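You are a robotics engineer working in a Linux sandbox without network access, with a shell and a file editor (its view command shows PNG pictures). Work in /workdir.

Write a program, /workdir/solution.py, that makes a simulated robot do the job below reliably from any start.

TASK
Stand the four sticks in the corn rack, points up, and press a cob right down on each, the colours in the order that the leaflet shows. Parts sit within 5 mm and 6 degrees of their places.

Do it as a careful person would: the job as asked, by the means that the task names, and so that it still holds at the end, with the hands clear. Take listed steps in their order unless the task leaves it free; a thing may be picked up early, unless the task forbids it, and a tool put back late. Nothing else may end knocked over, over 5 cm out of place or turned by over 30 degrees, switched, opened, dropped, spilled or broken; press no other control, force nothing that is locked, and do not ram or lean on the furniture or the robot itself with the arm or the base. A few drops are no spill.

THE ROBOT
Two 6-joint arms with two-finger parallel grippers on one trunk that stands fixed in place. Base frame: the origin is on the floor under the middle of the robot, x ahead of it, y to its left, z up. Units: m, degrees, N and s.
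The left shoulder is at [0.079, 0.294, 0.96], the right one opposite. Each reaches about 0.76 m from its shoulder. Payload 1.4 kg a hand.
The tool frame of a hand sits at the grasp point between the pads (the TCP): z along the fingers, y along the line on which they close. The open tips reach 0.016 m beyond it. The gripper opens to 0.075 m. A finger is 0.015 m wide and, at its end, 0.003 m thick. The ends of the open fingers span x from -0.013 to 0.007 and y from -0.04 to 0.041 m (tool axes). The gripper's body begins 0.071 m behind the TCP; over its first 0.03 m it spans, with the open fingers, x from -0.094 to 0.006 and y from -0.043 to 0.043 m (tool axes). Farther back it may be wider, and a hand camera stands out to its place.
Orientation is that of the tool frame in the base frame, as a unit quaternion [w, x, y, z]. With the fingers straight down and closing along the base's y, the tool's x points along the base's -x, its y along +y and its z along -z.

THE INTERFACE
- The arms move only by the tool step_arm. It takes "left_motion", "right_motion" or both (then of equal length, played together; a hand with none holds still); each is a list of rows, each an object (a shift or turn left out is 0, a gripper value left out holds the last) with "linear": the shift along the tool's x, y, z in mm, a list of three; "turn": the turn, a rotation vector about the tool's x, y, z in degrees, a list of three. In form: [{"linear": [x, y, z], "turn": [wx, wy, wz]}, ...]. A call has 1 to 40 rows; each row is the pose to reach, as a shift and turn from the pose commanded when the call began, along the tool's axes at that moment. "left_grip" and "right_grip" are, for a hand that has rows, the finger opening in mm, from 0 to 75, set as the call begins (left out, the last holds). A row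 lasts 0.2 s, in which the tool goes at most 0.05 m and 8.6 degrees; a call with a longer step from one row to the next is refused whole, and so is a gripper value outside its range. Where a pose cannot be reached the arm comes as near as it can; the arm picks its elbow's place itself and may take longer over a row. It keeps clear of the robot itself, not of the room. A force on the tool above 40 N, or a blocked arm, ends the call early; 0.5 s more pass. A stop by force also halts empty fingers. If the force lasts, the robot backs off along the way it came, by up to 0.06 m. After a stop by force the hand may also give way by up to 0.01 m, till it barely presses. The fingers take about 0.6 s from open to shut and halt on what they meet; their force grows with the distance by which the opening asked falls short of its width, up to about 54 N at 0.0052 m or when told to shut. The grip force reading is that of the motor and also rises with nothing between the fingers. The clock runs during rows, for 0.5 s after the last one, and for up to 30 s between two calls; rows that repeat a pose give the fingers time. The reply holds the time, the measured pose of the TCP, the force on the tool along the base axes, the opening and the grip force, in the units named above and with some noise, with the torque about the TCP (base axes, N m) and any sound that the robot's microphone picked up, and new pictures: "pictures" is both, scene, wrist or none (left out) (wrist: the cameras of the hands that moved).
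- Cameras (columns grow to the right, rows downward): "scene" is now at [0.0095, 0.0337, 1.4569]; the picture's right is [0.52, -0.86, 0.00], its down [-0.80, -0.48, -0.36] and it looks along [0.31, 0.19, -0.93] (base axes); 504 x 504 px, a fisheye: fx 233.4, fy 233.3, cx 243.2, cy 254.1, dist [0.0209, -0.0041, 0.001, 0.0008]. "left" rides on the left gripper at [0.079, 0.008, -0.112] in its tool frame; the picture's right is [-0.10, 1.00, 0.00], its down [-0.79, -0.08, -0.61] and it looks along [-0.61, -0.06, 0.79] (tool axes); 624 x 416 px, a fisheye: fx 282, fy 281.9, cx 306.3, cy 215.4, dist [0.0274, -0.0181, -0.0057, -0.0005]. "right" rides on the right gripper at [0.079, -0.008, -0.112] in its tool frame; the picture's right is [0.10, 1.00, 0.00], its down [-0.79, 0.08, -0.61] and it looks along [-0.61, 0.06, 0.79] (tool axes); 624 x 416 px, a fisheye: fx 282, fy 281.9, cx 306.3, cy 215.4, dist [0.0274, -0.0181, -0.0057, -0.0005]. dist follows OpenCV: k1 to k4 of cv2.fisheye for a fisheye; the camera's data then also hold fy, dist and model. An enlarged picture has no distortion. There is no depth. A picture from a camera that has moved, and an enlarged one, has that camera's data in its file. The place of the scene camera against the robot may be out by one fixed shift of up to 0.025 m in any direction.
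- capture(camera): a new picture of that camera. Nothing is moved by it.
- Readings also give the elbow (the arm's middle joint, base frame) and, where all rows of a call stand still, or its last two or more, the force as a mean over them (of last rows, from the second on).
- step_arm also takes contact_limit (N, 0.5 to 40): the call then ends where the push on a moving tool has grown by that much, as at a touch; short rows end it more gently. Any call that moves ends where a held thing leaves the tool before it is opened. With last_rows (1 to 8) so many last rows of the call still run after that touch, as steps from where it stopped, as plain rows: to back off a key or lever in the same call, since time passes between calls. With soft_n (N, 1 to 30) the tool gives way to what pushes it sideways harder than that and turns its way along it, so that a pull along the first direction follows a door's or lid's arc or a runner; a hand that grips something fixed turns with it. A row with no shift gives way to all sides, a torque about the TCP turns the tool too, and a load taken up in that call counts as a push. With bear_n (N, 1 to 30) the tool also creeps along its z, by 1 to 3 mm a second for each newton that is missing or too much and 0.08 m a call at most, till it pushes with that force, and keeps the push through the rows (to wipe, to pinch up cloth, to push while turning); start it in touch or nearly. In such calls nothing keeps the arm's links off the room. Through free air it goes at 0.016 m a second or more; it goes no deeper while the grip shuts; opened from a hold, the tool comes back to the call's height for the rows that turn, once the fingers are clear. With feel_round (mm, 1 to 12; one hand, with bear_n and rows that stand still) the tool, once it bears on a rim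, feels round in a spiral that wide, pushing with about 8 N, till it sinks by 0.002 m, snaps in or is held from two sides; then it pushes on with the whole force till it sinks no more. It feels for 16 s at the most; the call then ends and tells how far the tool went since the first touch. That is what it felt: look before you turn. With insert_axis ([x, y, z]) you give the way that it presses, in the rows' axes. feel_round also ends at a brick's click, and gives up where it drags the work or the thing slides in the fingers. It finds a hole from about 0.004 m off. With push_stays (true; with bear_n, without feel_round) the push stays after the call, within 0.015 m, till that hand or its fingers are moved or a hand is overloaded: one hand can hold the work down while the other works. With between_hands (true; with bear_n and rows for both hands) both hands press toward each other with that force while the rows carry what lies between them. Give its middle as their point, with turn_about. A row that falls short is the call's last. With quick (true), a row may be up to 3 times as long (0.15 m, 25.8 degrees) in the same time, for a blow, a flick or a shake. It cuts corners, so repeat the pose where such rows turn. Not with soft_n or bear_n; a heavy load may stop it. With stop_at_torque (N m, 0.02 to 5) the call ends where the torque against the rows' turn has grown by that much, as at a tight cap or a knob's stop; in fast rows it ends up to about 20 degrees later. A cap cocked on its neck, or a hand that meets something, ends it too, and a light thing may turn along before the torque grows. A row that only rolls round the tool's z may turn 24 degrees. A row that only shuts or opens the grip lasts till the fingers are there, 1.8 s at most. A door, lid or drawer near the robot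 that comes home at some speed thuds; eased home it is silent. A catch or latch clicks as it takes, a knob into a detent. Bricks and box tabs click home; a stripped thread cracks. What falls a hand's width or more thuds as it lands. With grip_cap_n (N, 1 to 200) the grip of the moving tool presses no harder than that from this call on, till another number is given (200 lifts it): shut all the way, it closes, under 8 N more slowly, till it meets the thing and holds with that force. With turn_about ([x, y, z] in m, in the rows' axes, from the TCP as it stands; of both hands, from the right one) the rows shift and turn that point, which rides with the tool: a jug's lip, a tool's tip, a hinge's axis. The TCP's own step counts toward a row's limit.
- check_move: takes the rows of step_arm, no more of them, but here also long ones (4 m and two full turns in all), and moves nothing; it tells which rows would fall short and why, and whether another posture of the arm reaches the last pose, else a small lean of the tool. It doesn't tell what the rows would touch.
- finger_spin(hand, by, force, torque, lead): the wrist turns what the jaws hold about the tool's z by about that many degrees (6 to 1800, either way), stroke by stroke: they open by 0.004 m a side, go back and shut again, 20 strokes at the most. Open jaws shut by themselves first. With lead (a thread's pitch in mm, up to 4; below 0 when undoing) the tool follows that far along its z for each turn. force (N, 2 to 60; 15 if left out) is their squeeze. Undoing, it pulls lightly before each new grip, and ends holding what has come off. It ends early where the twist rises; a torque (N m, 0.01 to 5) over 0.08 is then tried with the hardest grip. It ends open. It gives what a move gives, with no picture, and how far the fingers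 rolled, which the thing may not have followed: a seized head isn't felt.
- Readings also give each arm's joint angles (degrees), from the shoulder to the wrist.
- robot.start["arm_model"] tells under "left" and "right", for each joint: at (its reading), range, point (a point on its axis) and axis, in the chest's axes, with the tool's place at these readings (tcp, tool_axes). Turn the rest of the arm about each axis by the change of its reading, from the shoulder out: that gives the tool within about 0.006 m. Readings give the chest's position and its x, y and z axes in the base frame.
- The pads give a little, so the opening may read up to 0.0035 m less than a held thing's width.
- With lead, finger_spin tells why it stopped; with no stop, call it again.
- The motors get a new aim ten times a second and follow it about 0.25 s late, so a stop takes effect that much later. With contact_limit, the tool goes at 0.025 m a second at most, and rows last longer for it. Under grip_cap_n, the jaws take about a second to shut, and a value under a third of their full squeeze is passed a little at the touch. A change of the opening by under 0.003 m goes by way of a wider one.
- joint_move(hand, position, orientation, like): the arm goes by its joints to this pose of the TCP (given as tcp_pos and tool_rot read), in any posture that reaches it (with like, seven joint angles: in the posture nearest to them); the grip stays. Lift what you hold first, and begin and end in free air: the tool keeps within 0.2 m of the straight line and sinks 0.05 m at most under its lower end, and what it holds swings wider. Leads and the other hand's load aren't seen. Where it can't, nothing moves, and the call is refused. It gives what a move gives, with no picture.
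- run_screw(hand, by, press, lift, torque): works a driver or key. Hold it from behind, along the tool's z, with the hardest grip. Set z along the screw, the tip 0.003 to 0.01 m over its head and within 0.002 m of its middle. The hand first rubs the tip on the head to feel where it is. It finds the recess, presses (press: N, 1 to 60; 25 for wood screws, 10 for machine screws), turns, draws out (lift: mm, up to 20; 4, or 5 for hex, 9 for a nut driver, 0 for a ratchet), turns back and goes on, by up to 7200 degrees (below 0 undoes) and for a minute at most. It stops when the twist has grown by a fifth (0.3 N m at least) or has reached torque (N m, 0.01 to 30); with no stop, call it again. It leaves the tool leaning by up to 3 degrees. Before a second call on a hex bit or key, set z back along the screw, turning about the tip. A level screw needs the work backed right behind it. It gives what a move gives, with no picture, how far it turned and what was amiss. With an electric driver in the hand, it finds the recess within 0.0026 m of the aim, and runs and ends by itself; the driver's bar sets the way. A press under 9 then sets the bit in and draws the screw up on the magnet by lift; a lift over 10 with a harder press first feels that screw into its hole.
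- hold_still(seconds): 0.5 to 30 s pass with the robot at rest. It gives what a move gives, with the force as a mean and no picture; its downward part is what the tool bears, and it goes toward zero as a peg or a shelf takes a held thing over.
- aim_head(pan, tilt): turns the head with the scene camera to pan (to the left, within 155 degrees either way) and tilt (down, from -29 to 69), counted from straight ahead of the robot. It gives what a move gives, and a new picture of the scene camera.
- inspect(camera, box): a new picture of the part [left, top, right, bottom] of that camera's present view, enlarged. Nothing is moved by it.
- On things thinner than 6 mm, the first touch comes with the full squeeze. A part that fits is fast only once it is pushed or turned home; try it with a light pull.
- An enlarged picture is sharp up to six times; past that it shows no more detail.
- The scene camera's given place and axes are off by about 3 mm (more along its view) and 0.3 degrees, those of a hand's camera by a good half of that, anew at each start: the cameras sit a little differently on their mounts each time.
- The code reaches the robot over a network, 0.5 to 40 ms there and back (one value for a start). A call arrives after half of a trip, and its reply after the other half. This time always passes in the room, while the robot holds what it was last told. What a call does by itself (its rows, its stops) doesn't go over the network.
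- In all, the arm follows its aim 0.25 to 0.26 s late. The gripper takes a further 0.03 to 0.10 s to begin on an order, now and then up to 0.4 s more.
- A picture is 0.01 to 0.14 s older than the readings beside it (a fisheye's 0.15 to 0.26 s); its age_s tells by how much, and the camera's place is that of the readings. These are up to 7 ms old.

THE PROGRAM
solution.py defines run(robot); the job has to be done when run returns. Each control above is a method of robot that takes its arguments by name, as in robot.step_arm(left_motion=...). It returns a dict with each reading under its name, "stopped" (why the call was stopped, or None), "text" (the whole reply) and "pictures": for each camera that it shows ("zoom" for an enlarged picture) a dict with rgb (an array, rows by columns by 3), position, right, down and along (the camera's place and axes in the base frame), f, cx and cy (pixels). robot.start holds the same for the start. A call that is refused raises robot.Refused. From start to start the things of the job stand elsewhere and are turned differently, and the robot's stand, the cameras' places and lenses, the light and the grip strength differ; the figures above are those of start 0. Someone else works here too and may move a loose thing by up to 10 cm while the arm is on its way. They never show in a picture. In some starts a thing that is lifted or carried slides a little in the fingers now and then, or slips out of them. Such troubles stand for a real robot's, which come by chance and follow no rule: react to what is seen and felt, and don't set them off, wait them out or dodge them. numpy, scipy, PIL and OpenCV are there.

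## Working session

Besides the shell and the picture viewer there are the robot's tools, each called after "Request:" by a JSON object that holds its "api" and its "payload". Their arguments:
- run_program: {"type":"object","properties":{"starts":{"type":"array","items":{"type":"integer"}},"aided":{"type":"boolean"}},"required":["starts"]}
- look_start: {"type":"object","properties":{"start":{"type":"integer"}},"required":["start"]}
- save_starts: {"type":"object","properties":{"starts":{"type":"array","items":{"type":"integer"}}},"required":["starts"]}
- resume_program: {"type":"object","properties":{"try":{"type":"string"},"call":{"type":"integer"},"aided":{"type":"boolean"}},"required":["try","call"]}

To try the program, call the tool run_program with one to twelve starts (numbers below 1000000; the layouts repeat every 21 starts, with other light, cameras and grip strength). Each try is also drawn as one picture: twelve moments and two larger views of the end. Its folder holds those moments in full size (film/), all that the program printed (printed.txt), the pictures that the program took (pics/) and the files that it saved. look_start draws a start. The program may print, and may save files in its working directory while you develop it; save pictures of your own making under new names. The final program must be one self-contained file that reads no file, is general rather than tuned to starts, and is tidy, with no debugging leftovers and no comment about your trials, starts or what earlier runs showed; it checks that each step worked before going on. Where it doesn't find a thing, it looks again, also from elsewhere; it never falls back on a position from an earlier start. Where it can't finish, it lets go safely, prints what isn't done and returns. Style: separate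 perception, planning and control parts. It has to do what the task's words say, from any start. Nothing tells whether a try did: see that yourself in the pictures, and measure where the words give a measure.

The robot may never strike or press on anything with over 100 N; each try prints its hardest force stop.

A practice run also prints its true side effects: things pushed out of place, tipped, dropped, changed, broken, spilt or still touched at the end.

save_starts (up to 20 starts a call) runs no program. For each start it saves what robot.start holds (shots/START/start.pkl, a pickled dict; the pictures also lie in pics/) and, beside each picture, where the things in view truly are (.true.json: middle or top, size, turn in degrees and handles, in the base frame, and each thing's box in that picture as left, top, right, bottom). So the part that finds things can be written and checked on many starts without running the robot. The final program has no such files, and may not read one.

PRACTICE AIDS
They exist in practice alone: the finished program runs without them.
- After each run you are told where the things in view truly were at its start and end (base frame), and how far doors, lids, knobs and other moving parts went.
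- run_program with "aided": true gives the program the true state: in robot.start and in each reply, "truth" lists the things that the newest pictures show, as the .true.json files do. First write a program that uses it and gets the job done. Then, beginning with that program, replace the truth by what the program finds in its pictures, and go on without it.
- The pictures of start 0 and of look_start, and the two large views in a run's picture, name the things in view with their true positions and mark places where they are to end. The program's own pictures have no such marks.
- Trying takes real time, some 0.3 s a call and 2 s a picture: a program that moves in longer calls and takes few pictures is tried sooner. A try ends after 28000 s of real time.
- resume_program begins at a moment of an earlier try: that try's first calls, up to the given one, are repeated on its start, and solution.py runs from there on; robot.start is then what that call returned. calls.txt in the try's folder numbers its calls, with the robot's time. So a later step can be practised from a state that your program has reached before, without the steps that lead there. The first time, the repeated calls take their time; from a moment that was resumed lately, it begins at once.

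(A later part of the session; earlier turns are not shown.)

```bash
cd /workdir/dev; cat parts/80_job.py
```

```text
# ======================================================================================
# Control: the job
# ======================================================================================

ATTEMPTS = 12               # for each part
RIGHT_DOWN = 0.004          # a part seen higher than this over its place is not right down


@dataclass(frozen=True)
class Entry:
    """How a kind of part is set in."""
    tolerance: float        # of its foot's way into the mouth
    doubt: float            # with which the cameras may tell that way
    pushes: tuple           # in N; it gets the next one till it snaps home


ENTRY = {STICK: Entry(0.0005, 0.0007, (4.0,)), COB: Entry(0.0014, 0.0025, (9.0, 11.0, 13.0))}
POISE = 0.007               # a part is lined up with its foot so high over the mouth


@dataclass
class Aim:
    """What the cameras tell of the way into a hole or on to a stick, by the working arm's readings."""
    mouth: np.ndarray           # the point at which the held part's foot has to enter
    home: np.ndarray            # where its foot has to end
    up: np.ndarray
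    doubt: float                # of the foot's place beside the mouth


def poised(tool, seat, foot, axis):
    """The tool pose, near this one, that holds a part with its foot at a point and along an axis."""
    part = tool @ seat
    return pose_of(foot, swing(part[:3, 2], axis) @ part[:3, :3]) @ inverse(seat)


class Job:
    """Takes the parts, one after the other, from where they lie to their places."""

    def __init__(self, robot):
        self.body = Body(robot)
        self.site = Site(self.body)
        self.origin = None              # the part last picked up, as it lay
        self.pressed = set()            # the places of the cobs that are right down
        self.attempts = Counter()       # by place
        self.setbacks = defaultdict(Counter)        # by place, and by the hand that was to set the part in
        self.rack_home = None           # where the rack stood before it was drawn nearer
        self.tow = None                 # the hole by which, and the shift by which, it has to be drawn nearer

    def left_to_do(self):
        """The places, as shape and number of the hole, that are not done yet."""
        return ([(STICK, number) for number in self.site.empty_holes()]
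                + [(COB, number) for number in HOLE_NUMBERS if (COB, number) not in self.pressed])

    def next_place(self):
        if self.tow and self.tow[0] in self.site.empty_holes():
            return STICK, self.tow[0]
        return next(iter(self.left_to_do()), None)

    def holder(self):
        return next((hand for hand in HANDS if self.body.load[hand]), None)

    def do(self):
        self.site.survey()
        self.review(None)
        self.work()

    def work(self):
        """Fill the places in their order, with a look at the result after each; a step that fails is tried again."""
        place, failed = self.next_place(), False
        while place and self.attempts[place] < ATTEMPTS:
            self.attempts[place] += 1
            try:
                if failed:
                    self.recover(place)
                if place == self.next_place():
                    self.supply(*place)
                    self.site.park(*HANDS)
                    self.review(None)
                place, failed = self.next_place(), False
            except (Trouble, np.linalg.LinAlgError) as trouble:
                print(f"{place[0].name} {place[1] + 1}: {trouble}")
                failed = True

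    def review(self, unsure):
        """Look at the rack; a cob that is not seen right down has to be done again."""
        offsets = self.site.take_stock(unsure)
        self.pressed = {place for place in self.pressed if place in offsets and offsets[place][2] < RIGHT_DOWN}
        self.tow = self.needed_tow()

    def needed_tow(self):
        """How to draw the rack nearer if a place that is left to do is out of reach, or back again afterwards."""
        site, places = self.site, self.left_to_do()
        room, stretch = site.room(without=list(site.placed.values())), stretches(site.rack)
        needed = [number for _, number in places]
        far = [site.wanted(shape, number) for shape, number in places if stretch[number] > EASY_REACH]
        if any(plan_hold(room, part)[2] < 0.1 for part in far):
            self.rack_home = site.rack if self.rack_home is None else self.rack_home
        elif (self.rack_home is None or not needed or apart(self.rack_home, site.rack) < 0.035
              or stretches(self.rack_home)[needed].max() > EASY_REACH + 0.02):
            return None
        handles = [number for number in np.flatnonzero(stretch < EASY_REACH) if (COB, number) not in site.placed]
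        return plan_tow(room, site.rack, self.rack_home, handles, needed)

    def get_clear(self):
        """Take the hands out of any tight spot, an empty one first, and park them."""
        body = self.body
        for hand in sorted(HANDS, key=lambda hand: body.load[hand] is not None):
            if not body.holds(hand):
                body.load[hand] = None
                body.relax(hand)
                if body.opening(hand) < 0.05:
                    body.grip(hand, body.opening(hand) + 0.015)
            if self.site.room(hand).clearance(hand, body.joints(hand), body.opening(hand), body.load[hand]) < 0.015:
                self.site.draw_back(hand)
        self.site.park(*HANDS)

    def recover(self, place):
        """After a failed step, find out anew where everything is."""
        self.get_clear()
        self.review(None if self.holder() else place)
        self.site.search_table()
        if self.holder() and (self.attempts[place] % 3 == 0 or place != self.next_place()):
            self.lay_down(self.holder())

    def wind_up(self):
        """Leave the hands empty and clear, and tell what is not done."""
        try:
            self.get_clear()
            if self.holder():
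                self.lay_down(self.holder())
        except Trouble as trouble:
            print(trouble)
        for shape, number in self.left_to_do():
            print(f"not done: {shape.name} {number + 1}")

    def supply(self, shape, number):
        """Bring the right part to its place at a hole."""
        site, wanted = self.site, self.site.wanted(shape, number)
        if self.tow and (STICK, self.tow[0]) in site.placed:
            return self.draw_rack(*self.tow)
        if (shape, number) in site.placed:
            return self.press_again(number)
        stick = [site.placed[STICK, number]] if shape is COB else []
        setbacks = self.setbacks[shape, number]
        if self.holder() is None:
            self.fetch(wanted, stick, setbacks, whim=0.4 * (self.attempts[shape, number] // 3))
        hand = self.hand_on(Route(site.room(without=stick), shape, wanted.pose, setbacks))
        setbacks[hand] += 1
        return self.set_in(hand, number, wanted, stick)

    def hand_on(self, route):
        """Pass the held part between the hands for as long as that gives a better hold; returns its holder."""
        for _ in range(4):
            hand = self.holder()
            load = self.body.load[hand]
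            direct, onward = (rate(hand, inverse(load.seat)[None]).max() for rate in (route.direct, route.onward))
            if direct + 0.2 > onward:
                return hand
            if onward == -np.inf:
                break
            self.pass_over(hand, route)
        self.lay_down(self.holder())
        raise Trouble(f"the {load.part} needs another grip")

    # ---- picking up and laying down

    def fetch(self, wanted, stick, setbacks, whim):
        site = self.site
        for part in site.find(wanted.colour):
            route = Route(site.room(without=stick + [part]), part.shape, wanted.pose, setbacks)
            if pick := self.home_in(part, route, whim):
                return self.pick_up(part, pick)
        raise Trouble(f"the {wanted} is out of reach")

    def home_in(self, part, route, whim):
        """Bring a hand before a lying part, till its camera finds it as thought; returns the pick, if there is one."""
        site = self.site
        for _ in range(3):
            pick = plan_pick(site.room(without=[part]), part, route, whim)
            if pick is None:
                return None
            site.park(OTHER[pick.hand])
            self.body.grip(pick.hand, WIDE_OPEN)
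            site.go(pick.hand, solve_joints(pick.hand, backed(part.pose @ pick.grip, STAND_OFF)))
            if site.look_again(part, pick.hand) < 0.02:
                return pick
        raise Trouble(f"it is not clear how the {part} lies")

    def close_on(self, hand, part):
        """Shut the fingers; if they don't find the part between them, open them again."""
        self.body.grip(hand, 0.0)
        if not 1.1 * part.shape.radius < self.body.opening(hand) < 2 * part.shape.radius + 0.004:
            self.body.grip(hand, HANDLING[part.shape].opening)
            raise Trouble(f"the {hand} hand missed the {part}")

    def reach(self, hand, tool):
        """Take the open fingers straight to a pose round a part; returns how far they stay from it."""
        body, ahead = self.body, tool[:3, 2]
        self.site.glide(hand, backed(tool, 0.045))
        body.approach(hand, backed(tool, 0.035), ahead, 0.0015)
        for longest in (0.045, 0.008):
            missing = (tool[:3, 3] - body.pose(hand)[:3, 3]) @ ahead
            if missing > 0.002:
                body.feed(hand, min(missing - 0.0005, longest) * ahead, stride=0.007)
        return apart(tool, body.pose(hand))

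    def pick_up(self, part, pick):
        body, site, hand = self.body, self.site, pick.hand
        body.grip(hand, pick.opening)
        if self.reach(hand, above_table(part.pose @ pick.grip, pick.opening, site.rack[2, 3])) > 0.008:
            raise Trouble(f"something keeps the {hand} hand from the {part}")
        self.close_on(hand, part)
        site.lying.remove(part)
        self.origin = replace(part)
        body.set_load(hand, Load(part, inverse(body.pose(hand)) @ part.pose))
        site.draw_back(hand)
        self.look_at_load(hand, [hand])

    def lay_down(self, hand):
        body, site, load = self.body, self.site, self.body.load[hand]
        tool = plan_lay_down(site.room(hand), hand, load, self.origin)
        site.go(hand, solve_joints(hand, shifted(tool, HOVER * Z)))
        site.glide(hand, tool, stride=0.008)
        site.lying.append(body.held(hand))
        body.set_load(hand, None)
        body.grip(hand, HANDLING[load.part.shape].opening)
        site.draw_back(hand)
        site.park(hand)

    # ---- held parts

    def fit_load(self, hand, views, others=(), anchors=None):
        """Fit other parts, and a hand's load, to views of which one is that hand's; the load's seat is renewed."""
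        self.site.check_move(hand, None)
        load, tool, fits = self.body.load[hand], self.body.pose(hand), []
        seat = pinched(load.seat)
        for looseness, order in ((1.0, views), (3.0, views[::-1]), (5.0, views)):
            guess = Guess(replace(load.part, pose=tool @ seat), held_doubt(seat, looseness), hand)
            fit = Fit(order, [*others, guess], self.site.hidden, anchors)
            if not fits or Load(load.part, inverse(tool) @ fit.pose(hand)).touches_pads():
                fits.append(fit)
            if fits[-1].agreement() > 0.82:
                break
        fit = max(fits, key=lambda fit: fit.agreement() + 0.1 * (fit is fits[0]))
        if fit.agreement() > 0.6:
            load.seat = inverse(tool) @ fit.pose(hand)
        elif len(views) > 1:
            raise Trouble(f"the {load.part} in the {hand} hand cannot be made out")
        return fit

    def look_at_load(self, hand, cameras):
        ends = self.body.held(hand).ends
        return self.fit_load(hand, [self.body.look(camera, ends, margin=0.25) for camera in cameras])

    def pass_over(self, giver, route):
        body, site, taker = self.body, self.site, OTHER[giver]
        load = body.load[giver]
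        part, opening = load.part, HANDLING[load.part.shape].opening
        place = np.array([np.clip(self.origin.middle[0] + 0.04, 0.42, 0.52), 0.0, site.rack[2, 3] + 0.17])
        q, grip = plan_hand_over(site.room(), giver, load, route, place)
        site.park(taker)
        site.go(giver, q)
        body.grip(taker, WIDE_OPEN)
        site.go(taker, solve_joints(taker, backed(body.held(giver).pose @ grip, STAND_OFF)))
        fit = self.look_at_load(giver, [giver, taker])
        if fit.agreement(taker) < 0.6:
            raise Trouble(f"the {taker} hand does not see the {part}")
        if hand_gaps(part.shape, inverse(load.seat), grip) < 0.003:
            raise Trouble(f"the {part} has slid too far to be passed as planned")
        pose, giving = fit.pose(taker), body.pose(giver)
        body.grip(taker, opening)
        if self.reach(taker, pose @ grip) > 0.007 or apart(giving, body.pose(giver)) > 0.006:
            raise Trouble(f"the hands are in each other's way at the {part}")
        site.check_move(giver, None)
        self.close_on(taker, part)
        body.set_load(giver, None)
        body.set_load(taker, Load(part, inverse(body.pose(taker)) @ pose))
        body.grip(giver, opening)
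        site.draw_back(giver)
        self.look_at_load(taker, [taker, giver])

    # ---- setting in

    def take_aim(self, hand, number, stick, cameras, jolted):
        """Measure the held part against its hole, or against its stick, which leans more once it has been jolted."""
        body, site = self.body, self.site
        part, hole = body.held(hand), site.hole(number)
        sought = np.r_[part.ends, [hole + 0.02 * Z * (1 if stick else -1)]]
        views = [body.look(camera, sought, margin=0.12) for camera in cameras]
        others = [Guess(other, pose_doubt(0.0007, (1.5 if jolted else 0.6) * DEG, -STICK.seat / 2)) for other in stick]
        anchors = {view: marks for view in views if not stick and (marks := find_hole(view, hole))}
        fit = self.fit_load(hand, views, others, anchors)

        def mouth(state=None):
            return apply(fit.part_pose(others[0], state), STICK.length * Z) if stick else hole

        home = apply(fit.part_pose(others[0]), -STICK.seat / 2 * Z) - STICK.seat / 2 * Z if stick else hole
        doubt = fit.doubt_of(lambda state: (fit.part_pose(fit.guesses[-1], state)[:3, 3] - mouth(state))[:2])
        frame = fit.frame(hand)
        return Aim(apply(frame, mouth()), apply(frame, home + part.shape.seat * Z), frame[:3, 2],
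                   np.sqrt(np.trace(doubt)))

    def post_watch(self, hand, number, stick, eyes):
        """Send the other hand to where it sees the hole, or the stick's point, from another side than these eyes."""
        body, site, helper = self.body, self.site, OTHER[hand]
        mouth = site.hole(number) + (STICK.length + STICK.seat if stick else 0.0) * Z
        load = body.load[hand]
        stages = [poised(body.pose(hand), load.seat, mouth + height * Z, Z) for height in (0.03, 0.0, -0.04)]
        balls = [arm_balls(hand, solve_joints(hand, stage), WIDE_OPEN) for stage in stages]
        room = replace(site.room(without=stick), other_arm=tuple(map(np.concatenate, zip(*balls))))
        wanted = mouth + np.outer(np.linspace(-0.08 if stick else 0, load.part.shape.length, 14), Z)
        body.grip(helper, WIDE_OPEN)
        site.go_to_any(helper, watch_postures(room, helper, mouth + np.outer([0.002, 0.012], Z), wanted, eyes))

    def line_up(self, hand, number, stick, failures):
        """Bring the held part's foot just over the mouth, on the line along which the shoulder will lower it."""
        body, load = self.body, self.body.load[hand]
        entry = ENTRY[load.part.shape]
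        stray = (failures > 1) * 1.5 * entry.tolerance * heading(np.float64(2.4 * failures))
        cameras = [hand, OTHER[hand]] + ["scene"] * bool(stick)
        eyes = [apply(body.pose(hand), CAMERA_SEAT[hand])]
        self.post_watch(hand, number, stick, eyes)
        self.site.check_rack()
        for look in range(10):
            aim = self.take_aim(hand, number, stick, cameras, failures > 0)
            part, target = body.held(hand), aim.mouth + stray - 0.0005 * aim.up
            way = shoulder_swing(hand, body.pose(hand), load.seat[:3, 3])
            height = (part.at(0) - target) @ aim.up
            aside = np.linalg.norm(part.at(0) - height * way / (way @ aim.up) - target)
            sure = aim.doubt < entry.doubt * (2.2 if len(eyes) > 2 else 1.0)
            if (look and sure and aside < entry.tolerance * (1 + look / 4) and 0.001 < height < POISE + 0.005
                    and angle_between(part.axis, aim.up) < 2 * DEG):
                return aim
            if look and not sure:
                if "scene" in cameras:
                    eyes.append(apply(body.pose(OTHER[hand]), CAMERA_SEAT[OTHER[hand]]))
                    self.post_watch(hand, number, stick, eyes)
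                cameras = [hand, OTHER[hand], "scene"]
            over = target + (POISE + 0.003 * (not sure)) * way / (way @ aim.up)
            body.approach(hand, poised(body.pose(hand), load.seat, over, aim.up), -aim.up, 0.7 * entry.tolerance,
                          load.seat[:3, 3], rounds=4)
        raise Trouble(f"the {load.part} cannot be lined up")

    def enter(self, hand, aim):
        """Lower the part's foot into the mouth; if it lands beside it, lift it again."""
        body, seat, over = self.body, self.body.load[hand].seat, self.body.pose(hand)
        body.dip(hand, seat[:3, 3], (body.held(hand).at(0) - aim.mouth) @ aim.up + 0.003)
        body.feed(hand, -0.012 * aim.up, stride=0.002)
        self.site.check_move(hand, None)
        entered = (aim.mouth - body.held(hand).at(0)) @ aim.up > 0.0075
        if not entered:
            self.site.glide(hand, shifted(over, 0.005 * aim.up), stride=0.01)
        return entered

    def press(self, hand):
        """Push the held part down; returns whether it was heard to snap home."""
        body, load, snaps = self.body, self.body.load[hand], self.body.snaps
        for force in ENTRY[load.part.shape].pushes:
            if body.snaps == snaps:
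                body.push(hand, -force * Z, load.seat[:3, 3])
        return body.snaps > snaps

    def let_go(self, hand):
        shape, self.body.load[hand] = self.body.load[hand].part.shape, None
        self.body.grip(hand, HANDLING[shape].opening)
        self.site.draw_back(hand)

    def set_in(self, hand, number, wanted, stick):
        body, site, load = self.body, self.site, self.body.load[hand]
        tools, _ = best_placing(site.room(without=stick), hand, inverse(load.seat)[None], wanted.shape, wanted.pose)
        site.park(OTHER[hand])
        site.go(hand, solve_joints(hand, shifted(tools[0], HOVER * Z)))
        for failures in range(6):
            aim = self.line_up(hand, number, stick, failures)
            if self.enter(hand, aim):
                break
        else:
            raise Trouble(f"the {wanted} does not go in")
        home = poised(body.pose(hand), load.seat, aim.home, aim.up)
        body.feed(hand, home[:3, 3] - body.pose(hand)[:3, 3])
        snapped = self.press(hand)
        if not snapped and (body.held(hand).at(0) - aim.home) @ aim.up > 0.006:
            site.glide(hand, shifted(home, 0.052 * aim.up), stride=0.008)
            raise Trouble(f"the {wanted} does not go right down")
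        site.placed[wanted.shape, number] = wanted
        if stick and snapped:
            self.pressed.add((COB, number))
        self.let_go(hand)

    # ---- parts that stand in the rack

    def take_hold(self, shape, number):
        """Close a hand on a part that stands in the rack; returns that hand."""
        body, site = self.body, self.site
        if self.holder():
            self.lay_down(self.holder())
        part = site.placed[shape, number]
        hand, tool, score = plan_hold(site.room(without=[part, site.placed[STICK, number]]), part)
        if score <= 0:
            raise Trouble(f"the {part} is out of reach")
        body.grip(hand, WIDE_OPEN)
        site.go(hand, solve_joints(hand, backed(tool, STAND_OFF)))
        fit = site.fit_standing(part, [site.look_at_rack(hand), site.look_at_rack("scene")])
        if fit is None:
            raise Trouble(f"the {part} is not seen in the rack")
        seen = fit.pose(hand)
        body.grip(hand, HANDLING[shape].opening)
        if self.reach(hand, seen @ inverse(part.pose) @ tool) > 0.008:
            raise Trouble(f"something keeps the {hand} hand from the {part}")
        self.close_on(hand, part)
        body.load[hand] = Load(replace(part), inverse(body.pose(hand)) @ seen)
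        return hand

    def press_again(self, number):
        """Press down a cob that is on its stick already."""
        hand = self.take_hold(COB, number)
        self.press(hand)
        self.pressed.add((COB, number))
        self.let_go(hand)

    def draw_rack(self, number, shift):
        """Slide the rack by one of its sticks."""
        body, hand = self.body, self.take_hold(STICK, number)
        goal = body.pose(hand)[:3, 3] + shift
        for _ in range(3):
            missing = goal - body.pose(hand)[:3, 3]
            if np.linalg.norm(missing) > 0.003 and apart(body.read_pose(hand), body.aim[hand]) < LONGEST_LEAD:
                body.feed(hand, missing, stride=0.003)
        self.press(hand)
        self.let_go(hand)


def run(robot):
    job = Job(robot)
    try:
        job.do()
    except Trouble as trouble:
        print(trouble)
    job.wind_up()
```

```bash
cd /workdir/dev; cat parts/60_body.py; cat dbg.py
```

```text
# ======================================================================================
# Control: the arms and cameras
# ======================================================================================

FRICTION_LAG = np.array([0.25, 0.95, 0.4, 0.45, 0.35, 0.33]) * DEG     # by which a joint trails its aim
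STIFFNESS = np.array([80, 80, 80, 10, 10, 10])      # of the joints, in N m for a radian
RUN_UP = (0, 0.3, 0.55, 0.7, 0.8, 0.87, 0.92, 0.96, 0.99, 1)      # slowing down, row by row
LONGEST_LEAD = 0.04         # of the pose commanded over the tool
MOST_ROWS = 40              # in one call
SHOULDER_JERK = 0.003       # by so much the shoulder's stick and slip scatters the place where the tool stops

# Covariance of a camera's pose, beyond what the calibration knows of.
HAND_VIEW_DOUBT = np.diag(np.repeat([0.003, 0.3 * DEG], 3) ** 2)
SCENE_VIEW_DOUBT = np.diag(np.repeat([0.0015, 0.05 * DEG], 3) ** 2)


def straining(hand, q, force, point):
    """By how much the joints' aims must lead them for the arm to push with a point of the tool's frame."""
    return force @ slopes(lambda q: apply(forward(hand, q), point), q) / STIFFNESS


def shoulder_swing(hand, pose, point):
    """How a point of the tool's frame moves, for each radian, when only the shoulder lowers the arm."""
    shoulder = link_frames(hand, solve_joints(hand, pose))[0]
    return np.cross(shoulder[:3, 1], apply(pose, point) - shoulder[:3, 3])


def joint_path(hand, start, waypoints):
    """Joint angles, a row's step apart, on the way through these waypoints."""
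    path = [start]
    for q in waypoints:
        probe = forward(hand, np.linspace(path[-1], q, 9))
        steps = 8 * difference(probe[:-1], probe[1:])
        count = max(np.linalg.norm(steps[:, :3], axis=1).max() / 0.035,
                    np.linalg.norm(steps[:, 3:], axis=1).max() / (7 * DEG), np.abs(q - path[-1]).max() / (6 * DEG))
        path += list(np.linspace(path[-1], q, int(count) + 2)[1:])
    return path[1:]


class Body:
    """The robot, spoken to in true poses and joint angles."""

    def __init__(self, robot):
        self.robot, self.reply = robot, robot.start
        self.calibration = Calibration()
        self.aim = {hand: forward(hand, self.read_joints(hand)) for hand in HANDS}     # the poses commanded
        self.way = {hand: np.zeros(6) for hand in HANDS}        # in which each joint went last
        self.load = dict.fromkeys(HANDS)
        self.snaps = 0          # how many have been heard
        self.lenses = dict(robot.start["pictures"])
        self.mounts = {hand: inverse(self.read_pose(hand)) @ camera_pose(self.lenses[hand]) for hand in HANDS}

    def call(self, control, **arguments):
        try:
            reply = getattr(self.robot, control)(**arguments)
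        except self.robot.Refused as refusal:
            raise Trouble(f"{control} was refused: {refusal}") from None
        self.snaps += any(line.startswith("heard") and "snap" in line for line in reply["text"].splitlines())
        return reply

    def read_pose(self, hand):
        w, x, y, z = self.reply[f"{hand}_tool_rot"]
        return pose_of(self.reply[f"{hand}_tcp_pos"], Rotation.from_quat([x, y, z, w]).as_matrix())

    def read_joints(self, hand):
        """The joint readings, sharpened by the tool's position, which is read more finely."""
        q = joints_from_reading(hand, self.reply[f"{hand}_joint angles"])
        moves = slopes(lambda q: forward(hand, q)[:3, 3], q)
        miss = self.reply[f"{hand}_tcp_pos"] - forward(hand, q)[:3, 3]
        return q + moves.T @ np.linalg.solve(moves @ moves.T + 0.06 ** 2 * np.eye(3), miss)

    def joints(self, hand):
        q = self.read_joints(hand)
        return q + self.calibration.joint_errors(hand, q)

    def pose(self, hand):
        return forward(hand, self.joints(hand))

    def opening(self, hand):
        return self.reply[f"{hand}_gripper_width"]

    def balls(self, hand):
        return arm_balls(hand, self.joints(hand), self.opening(hand), self.load[hand])

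    def holds(self, hand):
        load = self.load[hand]
        return load is not None and self.opening(hand) > load.part.shape.radius

    def held(self, hand):
        """The part in a hand, with its pose brought up to date."""
        load = self.load[hand]
        load.part.pose = self.pose(hand) @ load.seat
        return load.part

    def carrying(self, hand, q):
        """The lead of the aims that bears a hand's load."""
        load = self.load[hand]
        if load is None:
            return np.zeros(6)
        return straining(hand, q, load.part.shape.weight * Z, apply(load.seat, 0.45 * load.part.shape.length * Z))

    def as_read(self, hand, q):
        return q - self.calibration.joint_errors(hand, q - self.calibration.joint_errors(hand, q))

    def motion(self, hand, aims):
        steps = difference(self.aim[hand], np.array(aims))
        for last, step in zip(steps, steps[1:]):
            if np.linalg.norm(step[3:] - last[3:]) > np.pi:     # the turn goes on past half a circle
                step[3:] -= 2 * np.pi * unit(step[3:])
        return {f"{hand}_motion": [{"linear": (step[:3] * 1000).tolist(), "turn": (step[3:] / DEG).tolist()}
                                   for step in steps]}

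    def rehearse(self, hand, aims):
        """How many of these aims the robot would reach, and why it would go no farther."""
        verdict = self.call("check_move", **self.motion(hand, aims))["text"]
        short = re.search(r"fall short.*?\(row (\d+): ([^;)]*)", verdict)
        return (int(short[1]) - 1, short[2]) if short else (len(aims), None)

    def resync(self, hand):
        self.aim[hand], self.way[hand] = forward(hand, self.read_joints(hand)), np.zeros(6)

    def play(self, hand, aims):
        """Send the tool through these poses; returns why it stopped early, if it did.

        A row that falls short would end its call unannounced, so such rows are left out.
        """
        poses = [self.aim[hand]]
        for aim in aims:
            poses += list(spaced(poses[-1], aim, 0.045, 8 * DEG))
        for first in range(1, len(poses), MOST_ROWS):
            count, hindrance = self.rehearse(hand, poses[first:first + MOST_ROWS])
            if count:
                self.reply = self.call("step_arm", **self.motion(hand, poses[first:first + count]))
                self.aim[hand] = poses[first + count - 1]
                if self.reply["stopped"]:
                    self.resync(hand)
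                    return self.reply["stopped"]
            if hindrance:
                return hindrance
        return None

    def lead(self, hand, q):
        """By how much the joints' aims lead them, for their friction and for the load."""
        return self.way[hand] * FRICTION_LAG + self.carrying(hand, q)

    def leading(self, hand, path):
        """Aims that make the joints pass these true angles."""
        aims, last = [], self.read_joints(hand)
        for q in self.as_read(hand, np.array(path)):
            self.way[hand] = np.where(np.abs(q - last) > 0.02 * DEG, np.sign(q - last), self.way[hand])
            aims.append(forward(hand, q + self.lead(hand, q)))
            last = q
        return aims

    def can_follow(self, hand, waypoints):
        """Whether the robot's own care for its limits and its other arm lets it follow these waypoints."""
        path = np.array(joint_path(hand, self.joints(hand), waypoints))
        sample = path[::-(len(path) // MOST_ROWS + 1)][::-1]
        return self.rehearse(hand, forward(hand, self.as_read(hand, sample)))[1] is None

    def follow(self, hand, waypoints):
        """Move the joints evenly from one waypoint to the next."""
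        leg = np.abs(waypoints[-1] - ([self.joints(hand)] + waypoints)[-2])
        stopped = self.play(hand, self.leading(hand, joint_path(hand, self.joints(hand), waypoints) + waypoints[-1:]))
        if stopped:
            return stopped
        if apart(self.read_pose(hand), self.aim[hand]) > LONGEST_LEAD:
            self.resync(hand)
            return "it fell short"
        if leg[:3].min() > 3 * DEG:
            # The pose commanded is never told, but after a long move it shows in the readings.
            q = self.read_joints(hand)
            self.aim[hand] = between(self.aim[hand], forward(hand, q + self.lead(hand, q)), [0.4])[0]
        return None

    def glide(self, hand, pose, stride=0.02):
        """Move the tool along a straight line."""
        return self.play(hand, self.leading(hand, solve_joints(hand, spaced(self.pose(hand), pose, stride, 5 * DEG))))

    def approach(self, hand, pose, direction, tolerance, point=np.zeros(3), rounds=3):
        """Bring a point of the tool's frame exactly to where it is at a pose, ready to go on in a direction.

        Each round backs the joints off and brings them in from the same side, so their friction stays the same.
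        """
        q = self.as_read(hand, solve_joints(hand, pose))
        onward = solve_joints(hand, shifted(pose, 0.01 * direction)) - solve_joints(hand, pose)
        way = np.where(onward + 0.1 * DEG * self.way[hand] < 0, -1.0, 1.0)
        run_up = inverse(forward(hand, q)) @ forward(hand, q - way * (2 * FRICTION_LAG + 0.2 * DEG))
        centre, swung = pose_of(point), unit(shoulder_swing(hand, pose, point)) @ pose[:3, :3]
        for _ in range(rounds):
            miss, twist = np.split(difference(self.pose(hand) @ centre, pose @ centre), 2)
            sag = swung * (swung @ miss)
            excess = np.linalg.norm([miss - sag, sag, twist], axis=1) / [tolerance, SHOULDER_JERK, 0.8 * DEG]
            if not np.array_equal(way, self.way[hand]) or np.linalg.norm(miss) > 0.02:
                self.way[hand] = way
                aim = forward(hand, q + self.lead(hand, q))
            elif excess.max() > 1:
                gains = np.clip(np.linalg.norm([miss - sag, sag, twist], axis=1) / [0.0012, 0.005, DEG], 0.5, 1)
                step = np.r_[gains[0] * (miss - sag) + gains[1] * sag, gains[2] * twist]
                aim = self.aim[hand] @ centre @ nudge(step) @ inverse(centre)
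            else:
                break
            if apart(forward(hand, q), aim) > LONGEST_LEAD:
                break
            start = shifted(aim @ run_up, -0.004 * direction)
            if self.play(hand, [*spaced(self.aim[hand], start, 0.02, 5 * DEG), *between(start, aim, RUN_UP)]):
                break

    def feed(self, hand, shift, stride=0.004):
        """Shift the aim, keeping its lead."""
        aims = list(spaced(self.aim[hand], shifted(self.aim[hand], shift), stride, DEG))
        self.play(hand, aims + aims[-1:])

    def dip(self, hand, point, depth):
        """Lower a point of the tool's frame by the shoulder alone, so that no other joint can take it off its way."""
        shoulder = link_frames(hand, self.read_joints(hand))[0]
        angle = -depth / shoulder_swing(hand, self.pose(hand), point)[2]
        swings = pose_of(np.zeros(3), turn(1, np.linspace(0, angle, int(depth / 0.0015) + 2)[1:]))
        self.play(hand, shoulder @ swings @ inverse(shoulder) @ self.aim[hand])

    def lean(self, hand, lead):
        """The aim that leads the joints, as they stand, by these angles."""
        q = self.read_joints(hand)
        return forward(hand, q + lead)

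    def push(self, hand, force, point):
        """Push with a point of the tool's frame for a moment, and ease off again."""
        aim = self.lean(hand, straining(hand, self.read_joints(hand), force, point))
        self.play(hand, list(spaced(self.aim[hand], aim, 0.01, 3 * DEG)) + [aim] * 2)
        self.relax(hand)

    def relax(self, hand):
        self.play(hand, spaced(self.aim[hand], self.lean(hand, 0.0), 0.02, 5 * DEG))
        self.way[hand] = np.zeros(6)

    def set_load(self, hand, load):
        """Note what a hand holds now, and let its aim make up for the change of weight."""
        q = self.read_joints(hand)
        before = self.carrying(hand, q)
        self.load[hand] = load
        change = self.carrying(hand, q) - before
        if change.any():
            self.play(hand, [self.aim[hand] @ inverse(forward(hand, q)) @ forward(hand, q + change)])

    def grip(self, hand, opening):
        if abs(self.opening(hand) - opening) > 0.002:
            order = {f"{hand}_grip": 1000 * opening, **self.motion(hand, [self.aim[hand]])}
            self.reply = self.call("step_arm", **order)
            if self.reply["stopped"]:
                self.resync(hand)

    def turn_head(self, pan, tilt):
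        self.reply = self.call("aim_head", pan=pan / DEG, tilt=tilt / DEG)
        self.lenses["scene"] = self.reply["pictures"]["scene"]

    def place(self, view):
        view.pose = self.calibration.camera(view)
        view.doubt = self.calibration.doubt_against_rack(view)
        view.doubt += SCENE_VIEW_DOUBT if view.camera == "scene" else HAND_VIEW_DOUBT
        return view

    def look(self, camera, points, margin=0.2):
        """An enlarged view that shows these points with some margin, as far as the camera sees them."""
        lens = self.lenses[camera]
        if camera == "scene":
            joints, read = None, camera_pose(lens)
        else:
            self.reply = self.call("hold_still", seconds=0.5)
            joints, read = self.read_joints(camera), self.read_pose(camera) @ self.mounts[camera]
        pixels = fisheye_pixels(lens, apply(inverse(self.calibration.camera(Eye(camera, joints, read))), points))
        size = np.array(lens["rgb"].shape[1::-1])
        half = np.clip(np.ptp(pixels, axis=0).max() * (0.5 + margin), size[0] / 12, size[1] / 2 - 1)
        middle = np.clip((pixels.min(0) + pixels.max(0)) / 2, half, size - half - 1)
        box = [int(v) for v in np.r_[middle - half, middle + half]]
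        return self.place(View(camera, self.call("inspect", camera=camera, box=box)["pictures"]["zoom"], joints))




# ---------------------------------------------------------------- development only
import pickle, time, traceback
from PIL import Image
np.set_printoptions(precision=1,suppress=True,linewidth=220)
LOG=open('log.txt','w'); NFIT=[0]; CALLS=[0]; T0=time.time(); JOB=[None]
def log(*a): print('%d %.0fs'%(CALLS[0],JOB[0].body.reply['time_s'] if JOB[0] else 0),*a,file=LOG,flush=True)
_print=print
def print(*a,**k):
    if 'file' not in k: log('PRINT',*a)
    _print(*a,**k)
class Spy:
    def __init__(s,r): s.r=r; s.start=r.start; s.Refused=r.Refused; s.truth=[]
    def __getattr__(s,n):
        def f(**k):
            o=getattr(s.r,n)(**k); CALLS[0]+=1
            if n=='inspect': s.truth=o.get('truth',[])
            if n=='check_move' and ('short' in o['text'] or CALLS[0]<4): log('  CHECK:',re.sub(r'(, \d+)+','..',o['text'])[:200])
            if o.get('stopped'): log('  STOPPED:',o['stopped'])
            if 'sound' in o['text'].lower() or 'heard' in o['text'].lower(): log('  SOUND:',[l for l in o['text'].split('\n') if 'sound' in l.lower() or 'heard' in l.lower()])
            return o
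        return f
def draw_pts(im,px,col,r=1):
    for p in px:
        if np.all(np.abs(p)<3000): cv2.circle(im,tuple(int(round(a*8)) for a in p),int(r*8),col,1,cv2.LINE_AA,3)
def show_fit(fit,view):
    im=view.raw.astype(np.uint8).copy(); label=view.camera
    for G in fit.guesses:
        c0=inverse(G.part.pose)@view.pose; draw_pts(im,view.project(outline(view,G.part,c0,60)[0],c0),(0,128,255),0.7)
        c=fit.camera(view,G); draw_pts(im,view.project(outline(view,G.part,c,120)[0],c),(255,0,255),0.7)
        S=fit.silhouettes[view,G]
        if S.marks is not None: draw_pts(im,S.marks.pixels,(0,255,0),0.5)
        label+=' %.2f'%S.agreement(c)
    if view in fit.anchors: draw_pts(im,fit.anchors[view].pixels[:1],(255,255,0),3)
    cv2.putText(im,label,(5,25),0,0.8,(0,255,255),2); return cv2.resize(im,(520,520*im.shape[0]//im.shape[1]))[:520]
_Fit=Fit.__init__
def _fit(self,views,guesses,hidden,anchors=None):
    _Fit(self,views,guesses,hidden,anchors)
    if all(v.camera=='scene' for v in views) and (abs(guesses[0].part.axis[2])<0.5 or self.agreement()>0.85): return
    NFIT[0]+=1; ims=[show_fit(self,v) for v in views]; h=min(i.shape[0] for i in ims)
    Image.fromarray(np.concatenate([i[:h] for i in ims],1)).save('fit%03d.jpg'%NFIT[0],quality=85)
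    mv=lambda o:self.roots[o]@self.state[self.slots[o]]*([1000]*3+[57]*3)
    log('    fit%03d'%NFIT[0],''.join(v.camera[0]+'*'*(v in self.anchors) for v in views),'m%.2f'%self.merit(),*['%s %s %s'%(G.part,' '.join('%.2f/%d'%(self.silhouettes[v,G].agreement(self.camera(v,G)),self.silhouettes[v,G].exposure) for v in views),mv(G)[:5]) for G in guesses],
        'views',*[mv(v)[:3] for v in views if len(views)>1])
    if KEEP: pickle.dump((views,guesses,anchors,{h:(JOB[0].body.joints(h),JOB[0].body.opening(h)) for h in HANDS},JOB[0].site.room()),open('fit%03d.pkl'%NFIT[0],'wb'))
Fit.__init__=_fit
def short(a):
    if isinstance(a,(str,int,Part)): return str(a)
    return '.'
def traced(cls,name,after=None):
    f=getattr(cls,name)
    def g(self,*a,**k):
        if not after: log(name,*map(short,a))
        r=f(self,*a,**k)
        if after: log('  '+name,*map(short,a),'->',after(self,r,*a))
        return r
    setattr(cls,name,g)
def near_truth(job,part):
    T=[t for t in job.body.robot.truth if part.shape.name in t['name'] and 'corn' in t['name']]
    if not T: return ''
    t=min(T,key=lambda t:np.linalg.norm(t['centre']-part.middle)); return 'truth %s tilt %s'%(t['centre'],t['tilt'])
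for n in ('pick_up','pass_over','set_in','recover','lay_down','press_again','take_hold','draw_rack'): traced(Job,n)
_pp=plan_pick
def plan_pick(room,part,*a):
    r=_pp(room,part,*a); log('  plan_pick',r and (r.hand,r.grip[:3,3]*1000,'lean %.0f'%(np.arcsin(-r.grip[2,2])/DEG),'open %.0f'%(r.opening*1000))); return r
traced(Job,'reach',lambda s,r,h,t:'%s F %s'%((t[:3,3]-s.body.pose(h)[:3,3])*1000,np.array(s.body.reply[h+'_force'])))
traced(Site,'look_again',lambda s,r,p,h:'%.1f at %s rise %.0f'%(r*1000,p.middle*1000,np.arcsin(p.axis[2])/DEG))
_tow=plan_tow
def plan_tow(*a):
    r=_tow(*a); log('  plan_tow',r and (r[0],r[1]*1000),stretches(a[1])*1000); return r
for n in ('look_closer','find_rack','search_table'): traced(Site,n)
traced(Job,'press',lambda s,r,h:r)
traced(Site,'take_stock',lambda s,r,u:'rack %s %.1f '%(s.rack[:2,3]*1000,s.calibration.values[45]/DEG)+' '.join('%s%d %s'%(k[0].name,k[1],v*1000) for k,v in r.items()))
_learn=Calibration.learn
def learn(self,sight):
    r=_learn(self,sight); LEARNT.append('%s%s%.0f'%(sight.view.camera[0],'+' if r else '-',self.cost)); return r
Calibration.learn=learn; LEARNT=[]
traced(Job,'close_on',lambda s,r,h,p:'%.4f'%s.body.opening(h))
def _aim(s,r,h,*a):
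    p=s.body.held(h); w=shoulder_swing(h,s.body.pose(h),s.body.load[h].seat[:3,3]); o=p.at(0)-r.mouth; o[:2]-=(o[2]+0.0005)*w[:2]/w[2]
    return 'offset %s tilt %.1f doubt %.2f grip %s %s'%(o*1000,angle_between(p.axis,r.up)/DEG,r.doubt*1000,inverse(s.body.load[h].seat)[:3,3]*1000,near_truth(s,p))
traced(Job,'take_aim',_aim); traced(Job,'enter',lambda s,r,*a:r)
def _dip(s,r,h,*a): return (s.held(h).at(0)-AIM[0].mouth)*1000
AIM=[None]; _enter=Job.enter
def enter(self,hand,aim): AIM[0]=aim; r=_enter(self,hand,aim); AIM[0]=None; return r
Job.enter=enter; traced(Body,'dip',_dip)
_play=Body.play; INAP=[0,0]
def play(self,hand,aims,**k):
    r=_play(self,hand,aims,**k)
    if np.ndim(INAP[0]): MISS.append((apply(INAP[0],INAP[1])-apply(self.pose(hand),INAP[1]))*1000)
    return r
Body.play=play; _approach=Body.approach; MISS=[]
def approach(self,hand,pose,*a,**k):
    INAP[0]=pose; INAP[1]=a[2] if len(a)>2 else np.zeros(3); MISS.clear(); r=_approach(self,hand,pose,*a,**k); INAP[0]=0; log('  approach',hand,*MISS); return r
Body.approach=approach
_feed=Body.feed
def feed(self,hand,shift,**k):
    g=self.pose(hand)[:3,3]+shift; _feed(self,hand,shift,**k)
    if self.load[hand]: log('  feed',hand,shift*1000,'short',(g-self.pose(hand)[:3,3])*1000,'F',np.array(self.reply[hand+'_force']),_dip(self,0,hand) if AIM[0] else '')
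Body.feed=feed
_follow=Body.follow
def follow(self,hand,way,*a,**k):
    r=_follow(self,hand,way,*a,**k); q=self.read_joints(hand)
    if VERBOSE: log('   follow',hand,len(way),'miss',(forward(hand,way[-1])[:3,3]-self.pose(hand)[:3,3])*1000,'aim-est',(self.aim[hand][:3,3]-forward(hand,q+self.lead(hand,q))[:3,3])*1000,'q',q/DEG)
    return r
Body.follow=follow; VERBOSE=False
traced(Body,'push',lambda s,r,h,*a:s.pose(h)[:3,3]*1000)
traced(Site,'survey',lambda s,r:'rack %s yaw %.1f order %s sides %s sights %s\n   %s'%(s.rack[:3,3]*1000,s.calibration.values[45]/DEG,s.order,s.sides,' '.join(LEARNT),[(str(p),(p.middle*1000).astype(int).tolist(),int(np.arctan2(p.axis[1],p.axis[0])/DEG),round(float(p.merit),2)) for p in s.lying]))
traced(Site,'find',lambda s,r,c:[(p.middle*1000).astype(int).tolist() for p in r])
_supply=Job.supply
def supply(self,shape,number):
    log('supply',shape.name,number,'real %.0fs'%(time.time()-T0))
    robot=self.body.robot; self.body.robot=None; sights=self.site.calibration.sights; self.site.calibration.sights=[]
    pickle.dump((self,CALLS[0]),open('state_%s%d_%d.pkl'%(shape.name,number,CALLS[0]),'wb')); self.body.robot=robot; self.site.calibration.sights=sights
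    _supply(self,shape,number)
Job.supply=supply
import copyreg, sys, types
_m=sys.modules['sol']=types.ModuleType('sol')
def _shape(n): return STICK if n=='stick' else COB
copyreg.pickle(Shape,lambda s:(_shape,(s.name,)))
for _c in [c for c in globals().values() if isinstance(c,type) and c.__module__==__name__]+[_shape]: _c.__module__='sol'; setattr(_m,_c.__name__,_c)
KEEP=True; RESUME=None
_init=Job.__init__
def init(self,robot):
    if RESUME:
        job,CALLS[0]=pickle.load(open(RESUME,'rb')); self.__dict__.update(job.__dict__); self.body.robot=robot; self.site.calibration.settle(); self.body.reply={**self.body.reply,**{k:v for k,v in robot.start.items() if k.startswith(('left','right','time'))}}
        Site.survey=lambda s:None
        for o,k,v in ((self,'pressed',set()),(self,'attempts',Counter()),(self,'origin',None),(self,'tow',None),(self,'rack_home',None),(self,'setbacks',defaultdict(Counter)),(self.site,'missed',[]),(self.body,'snaps',0)):
            if not hasattr(o,k): setattr(o,k,v)
    else: _init(self,robot)
    JOB[0]=self
Job.__init__=init
_run=run
def run(robot):
    try: _run(Spy(robot))
    except Exception: log(traceback.format_exc()); raise
    log('end, real %.0fs'%(time.time()-T0))
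```

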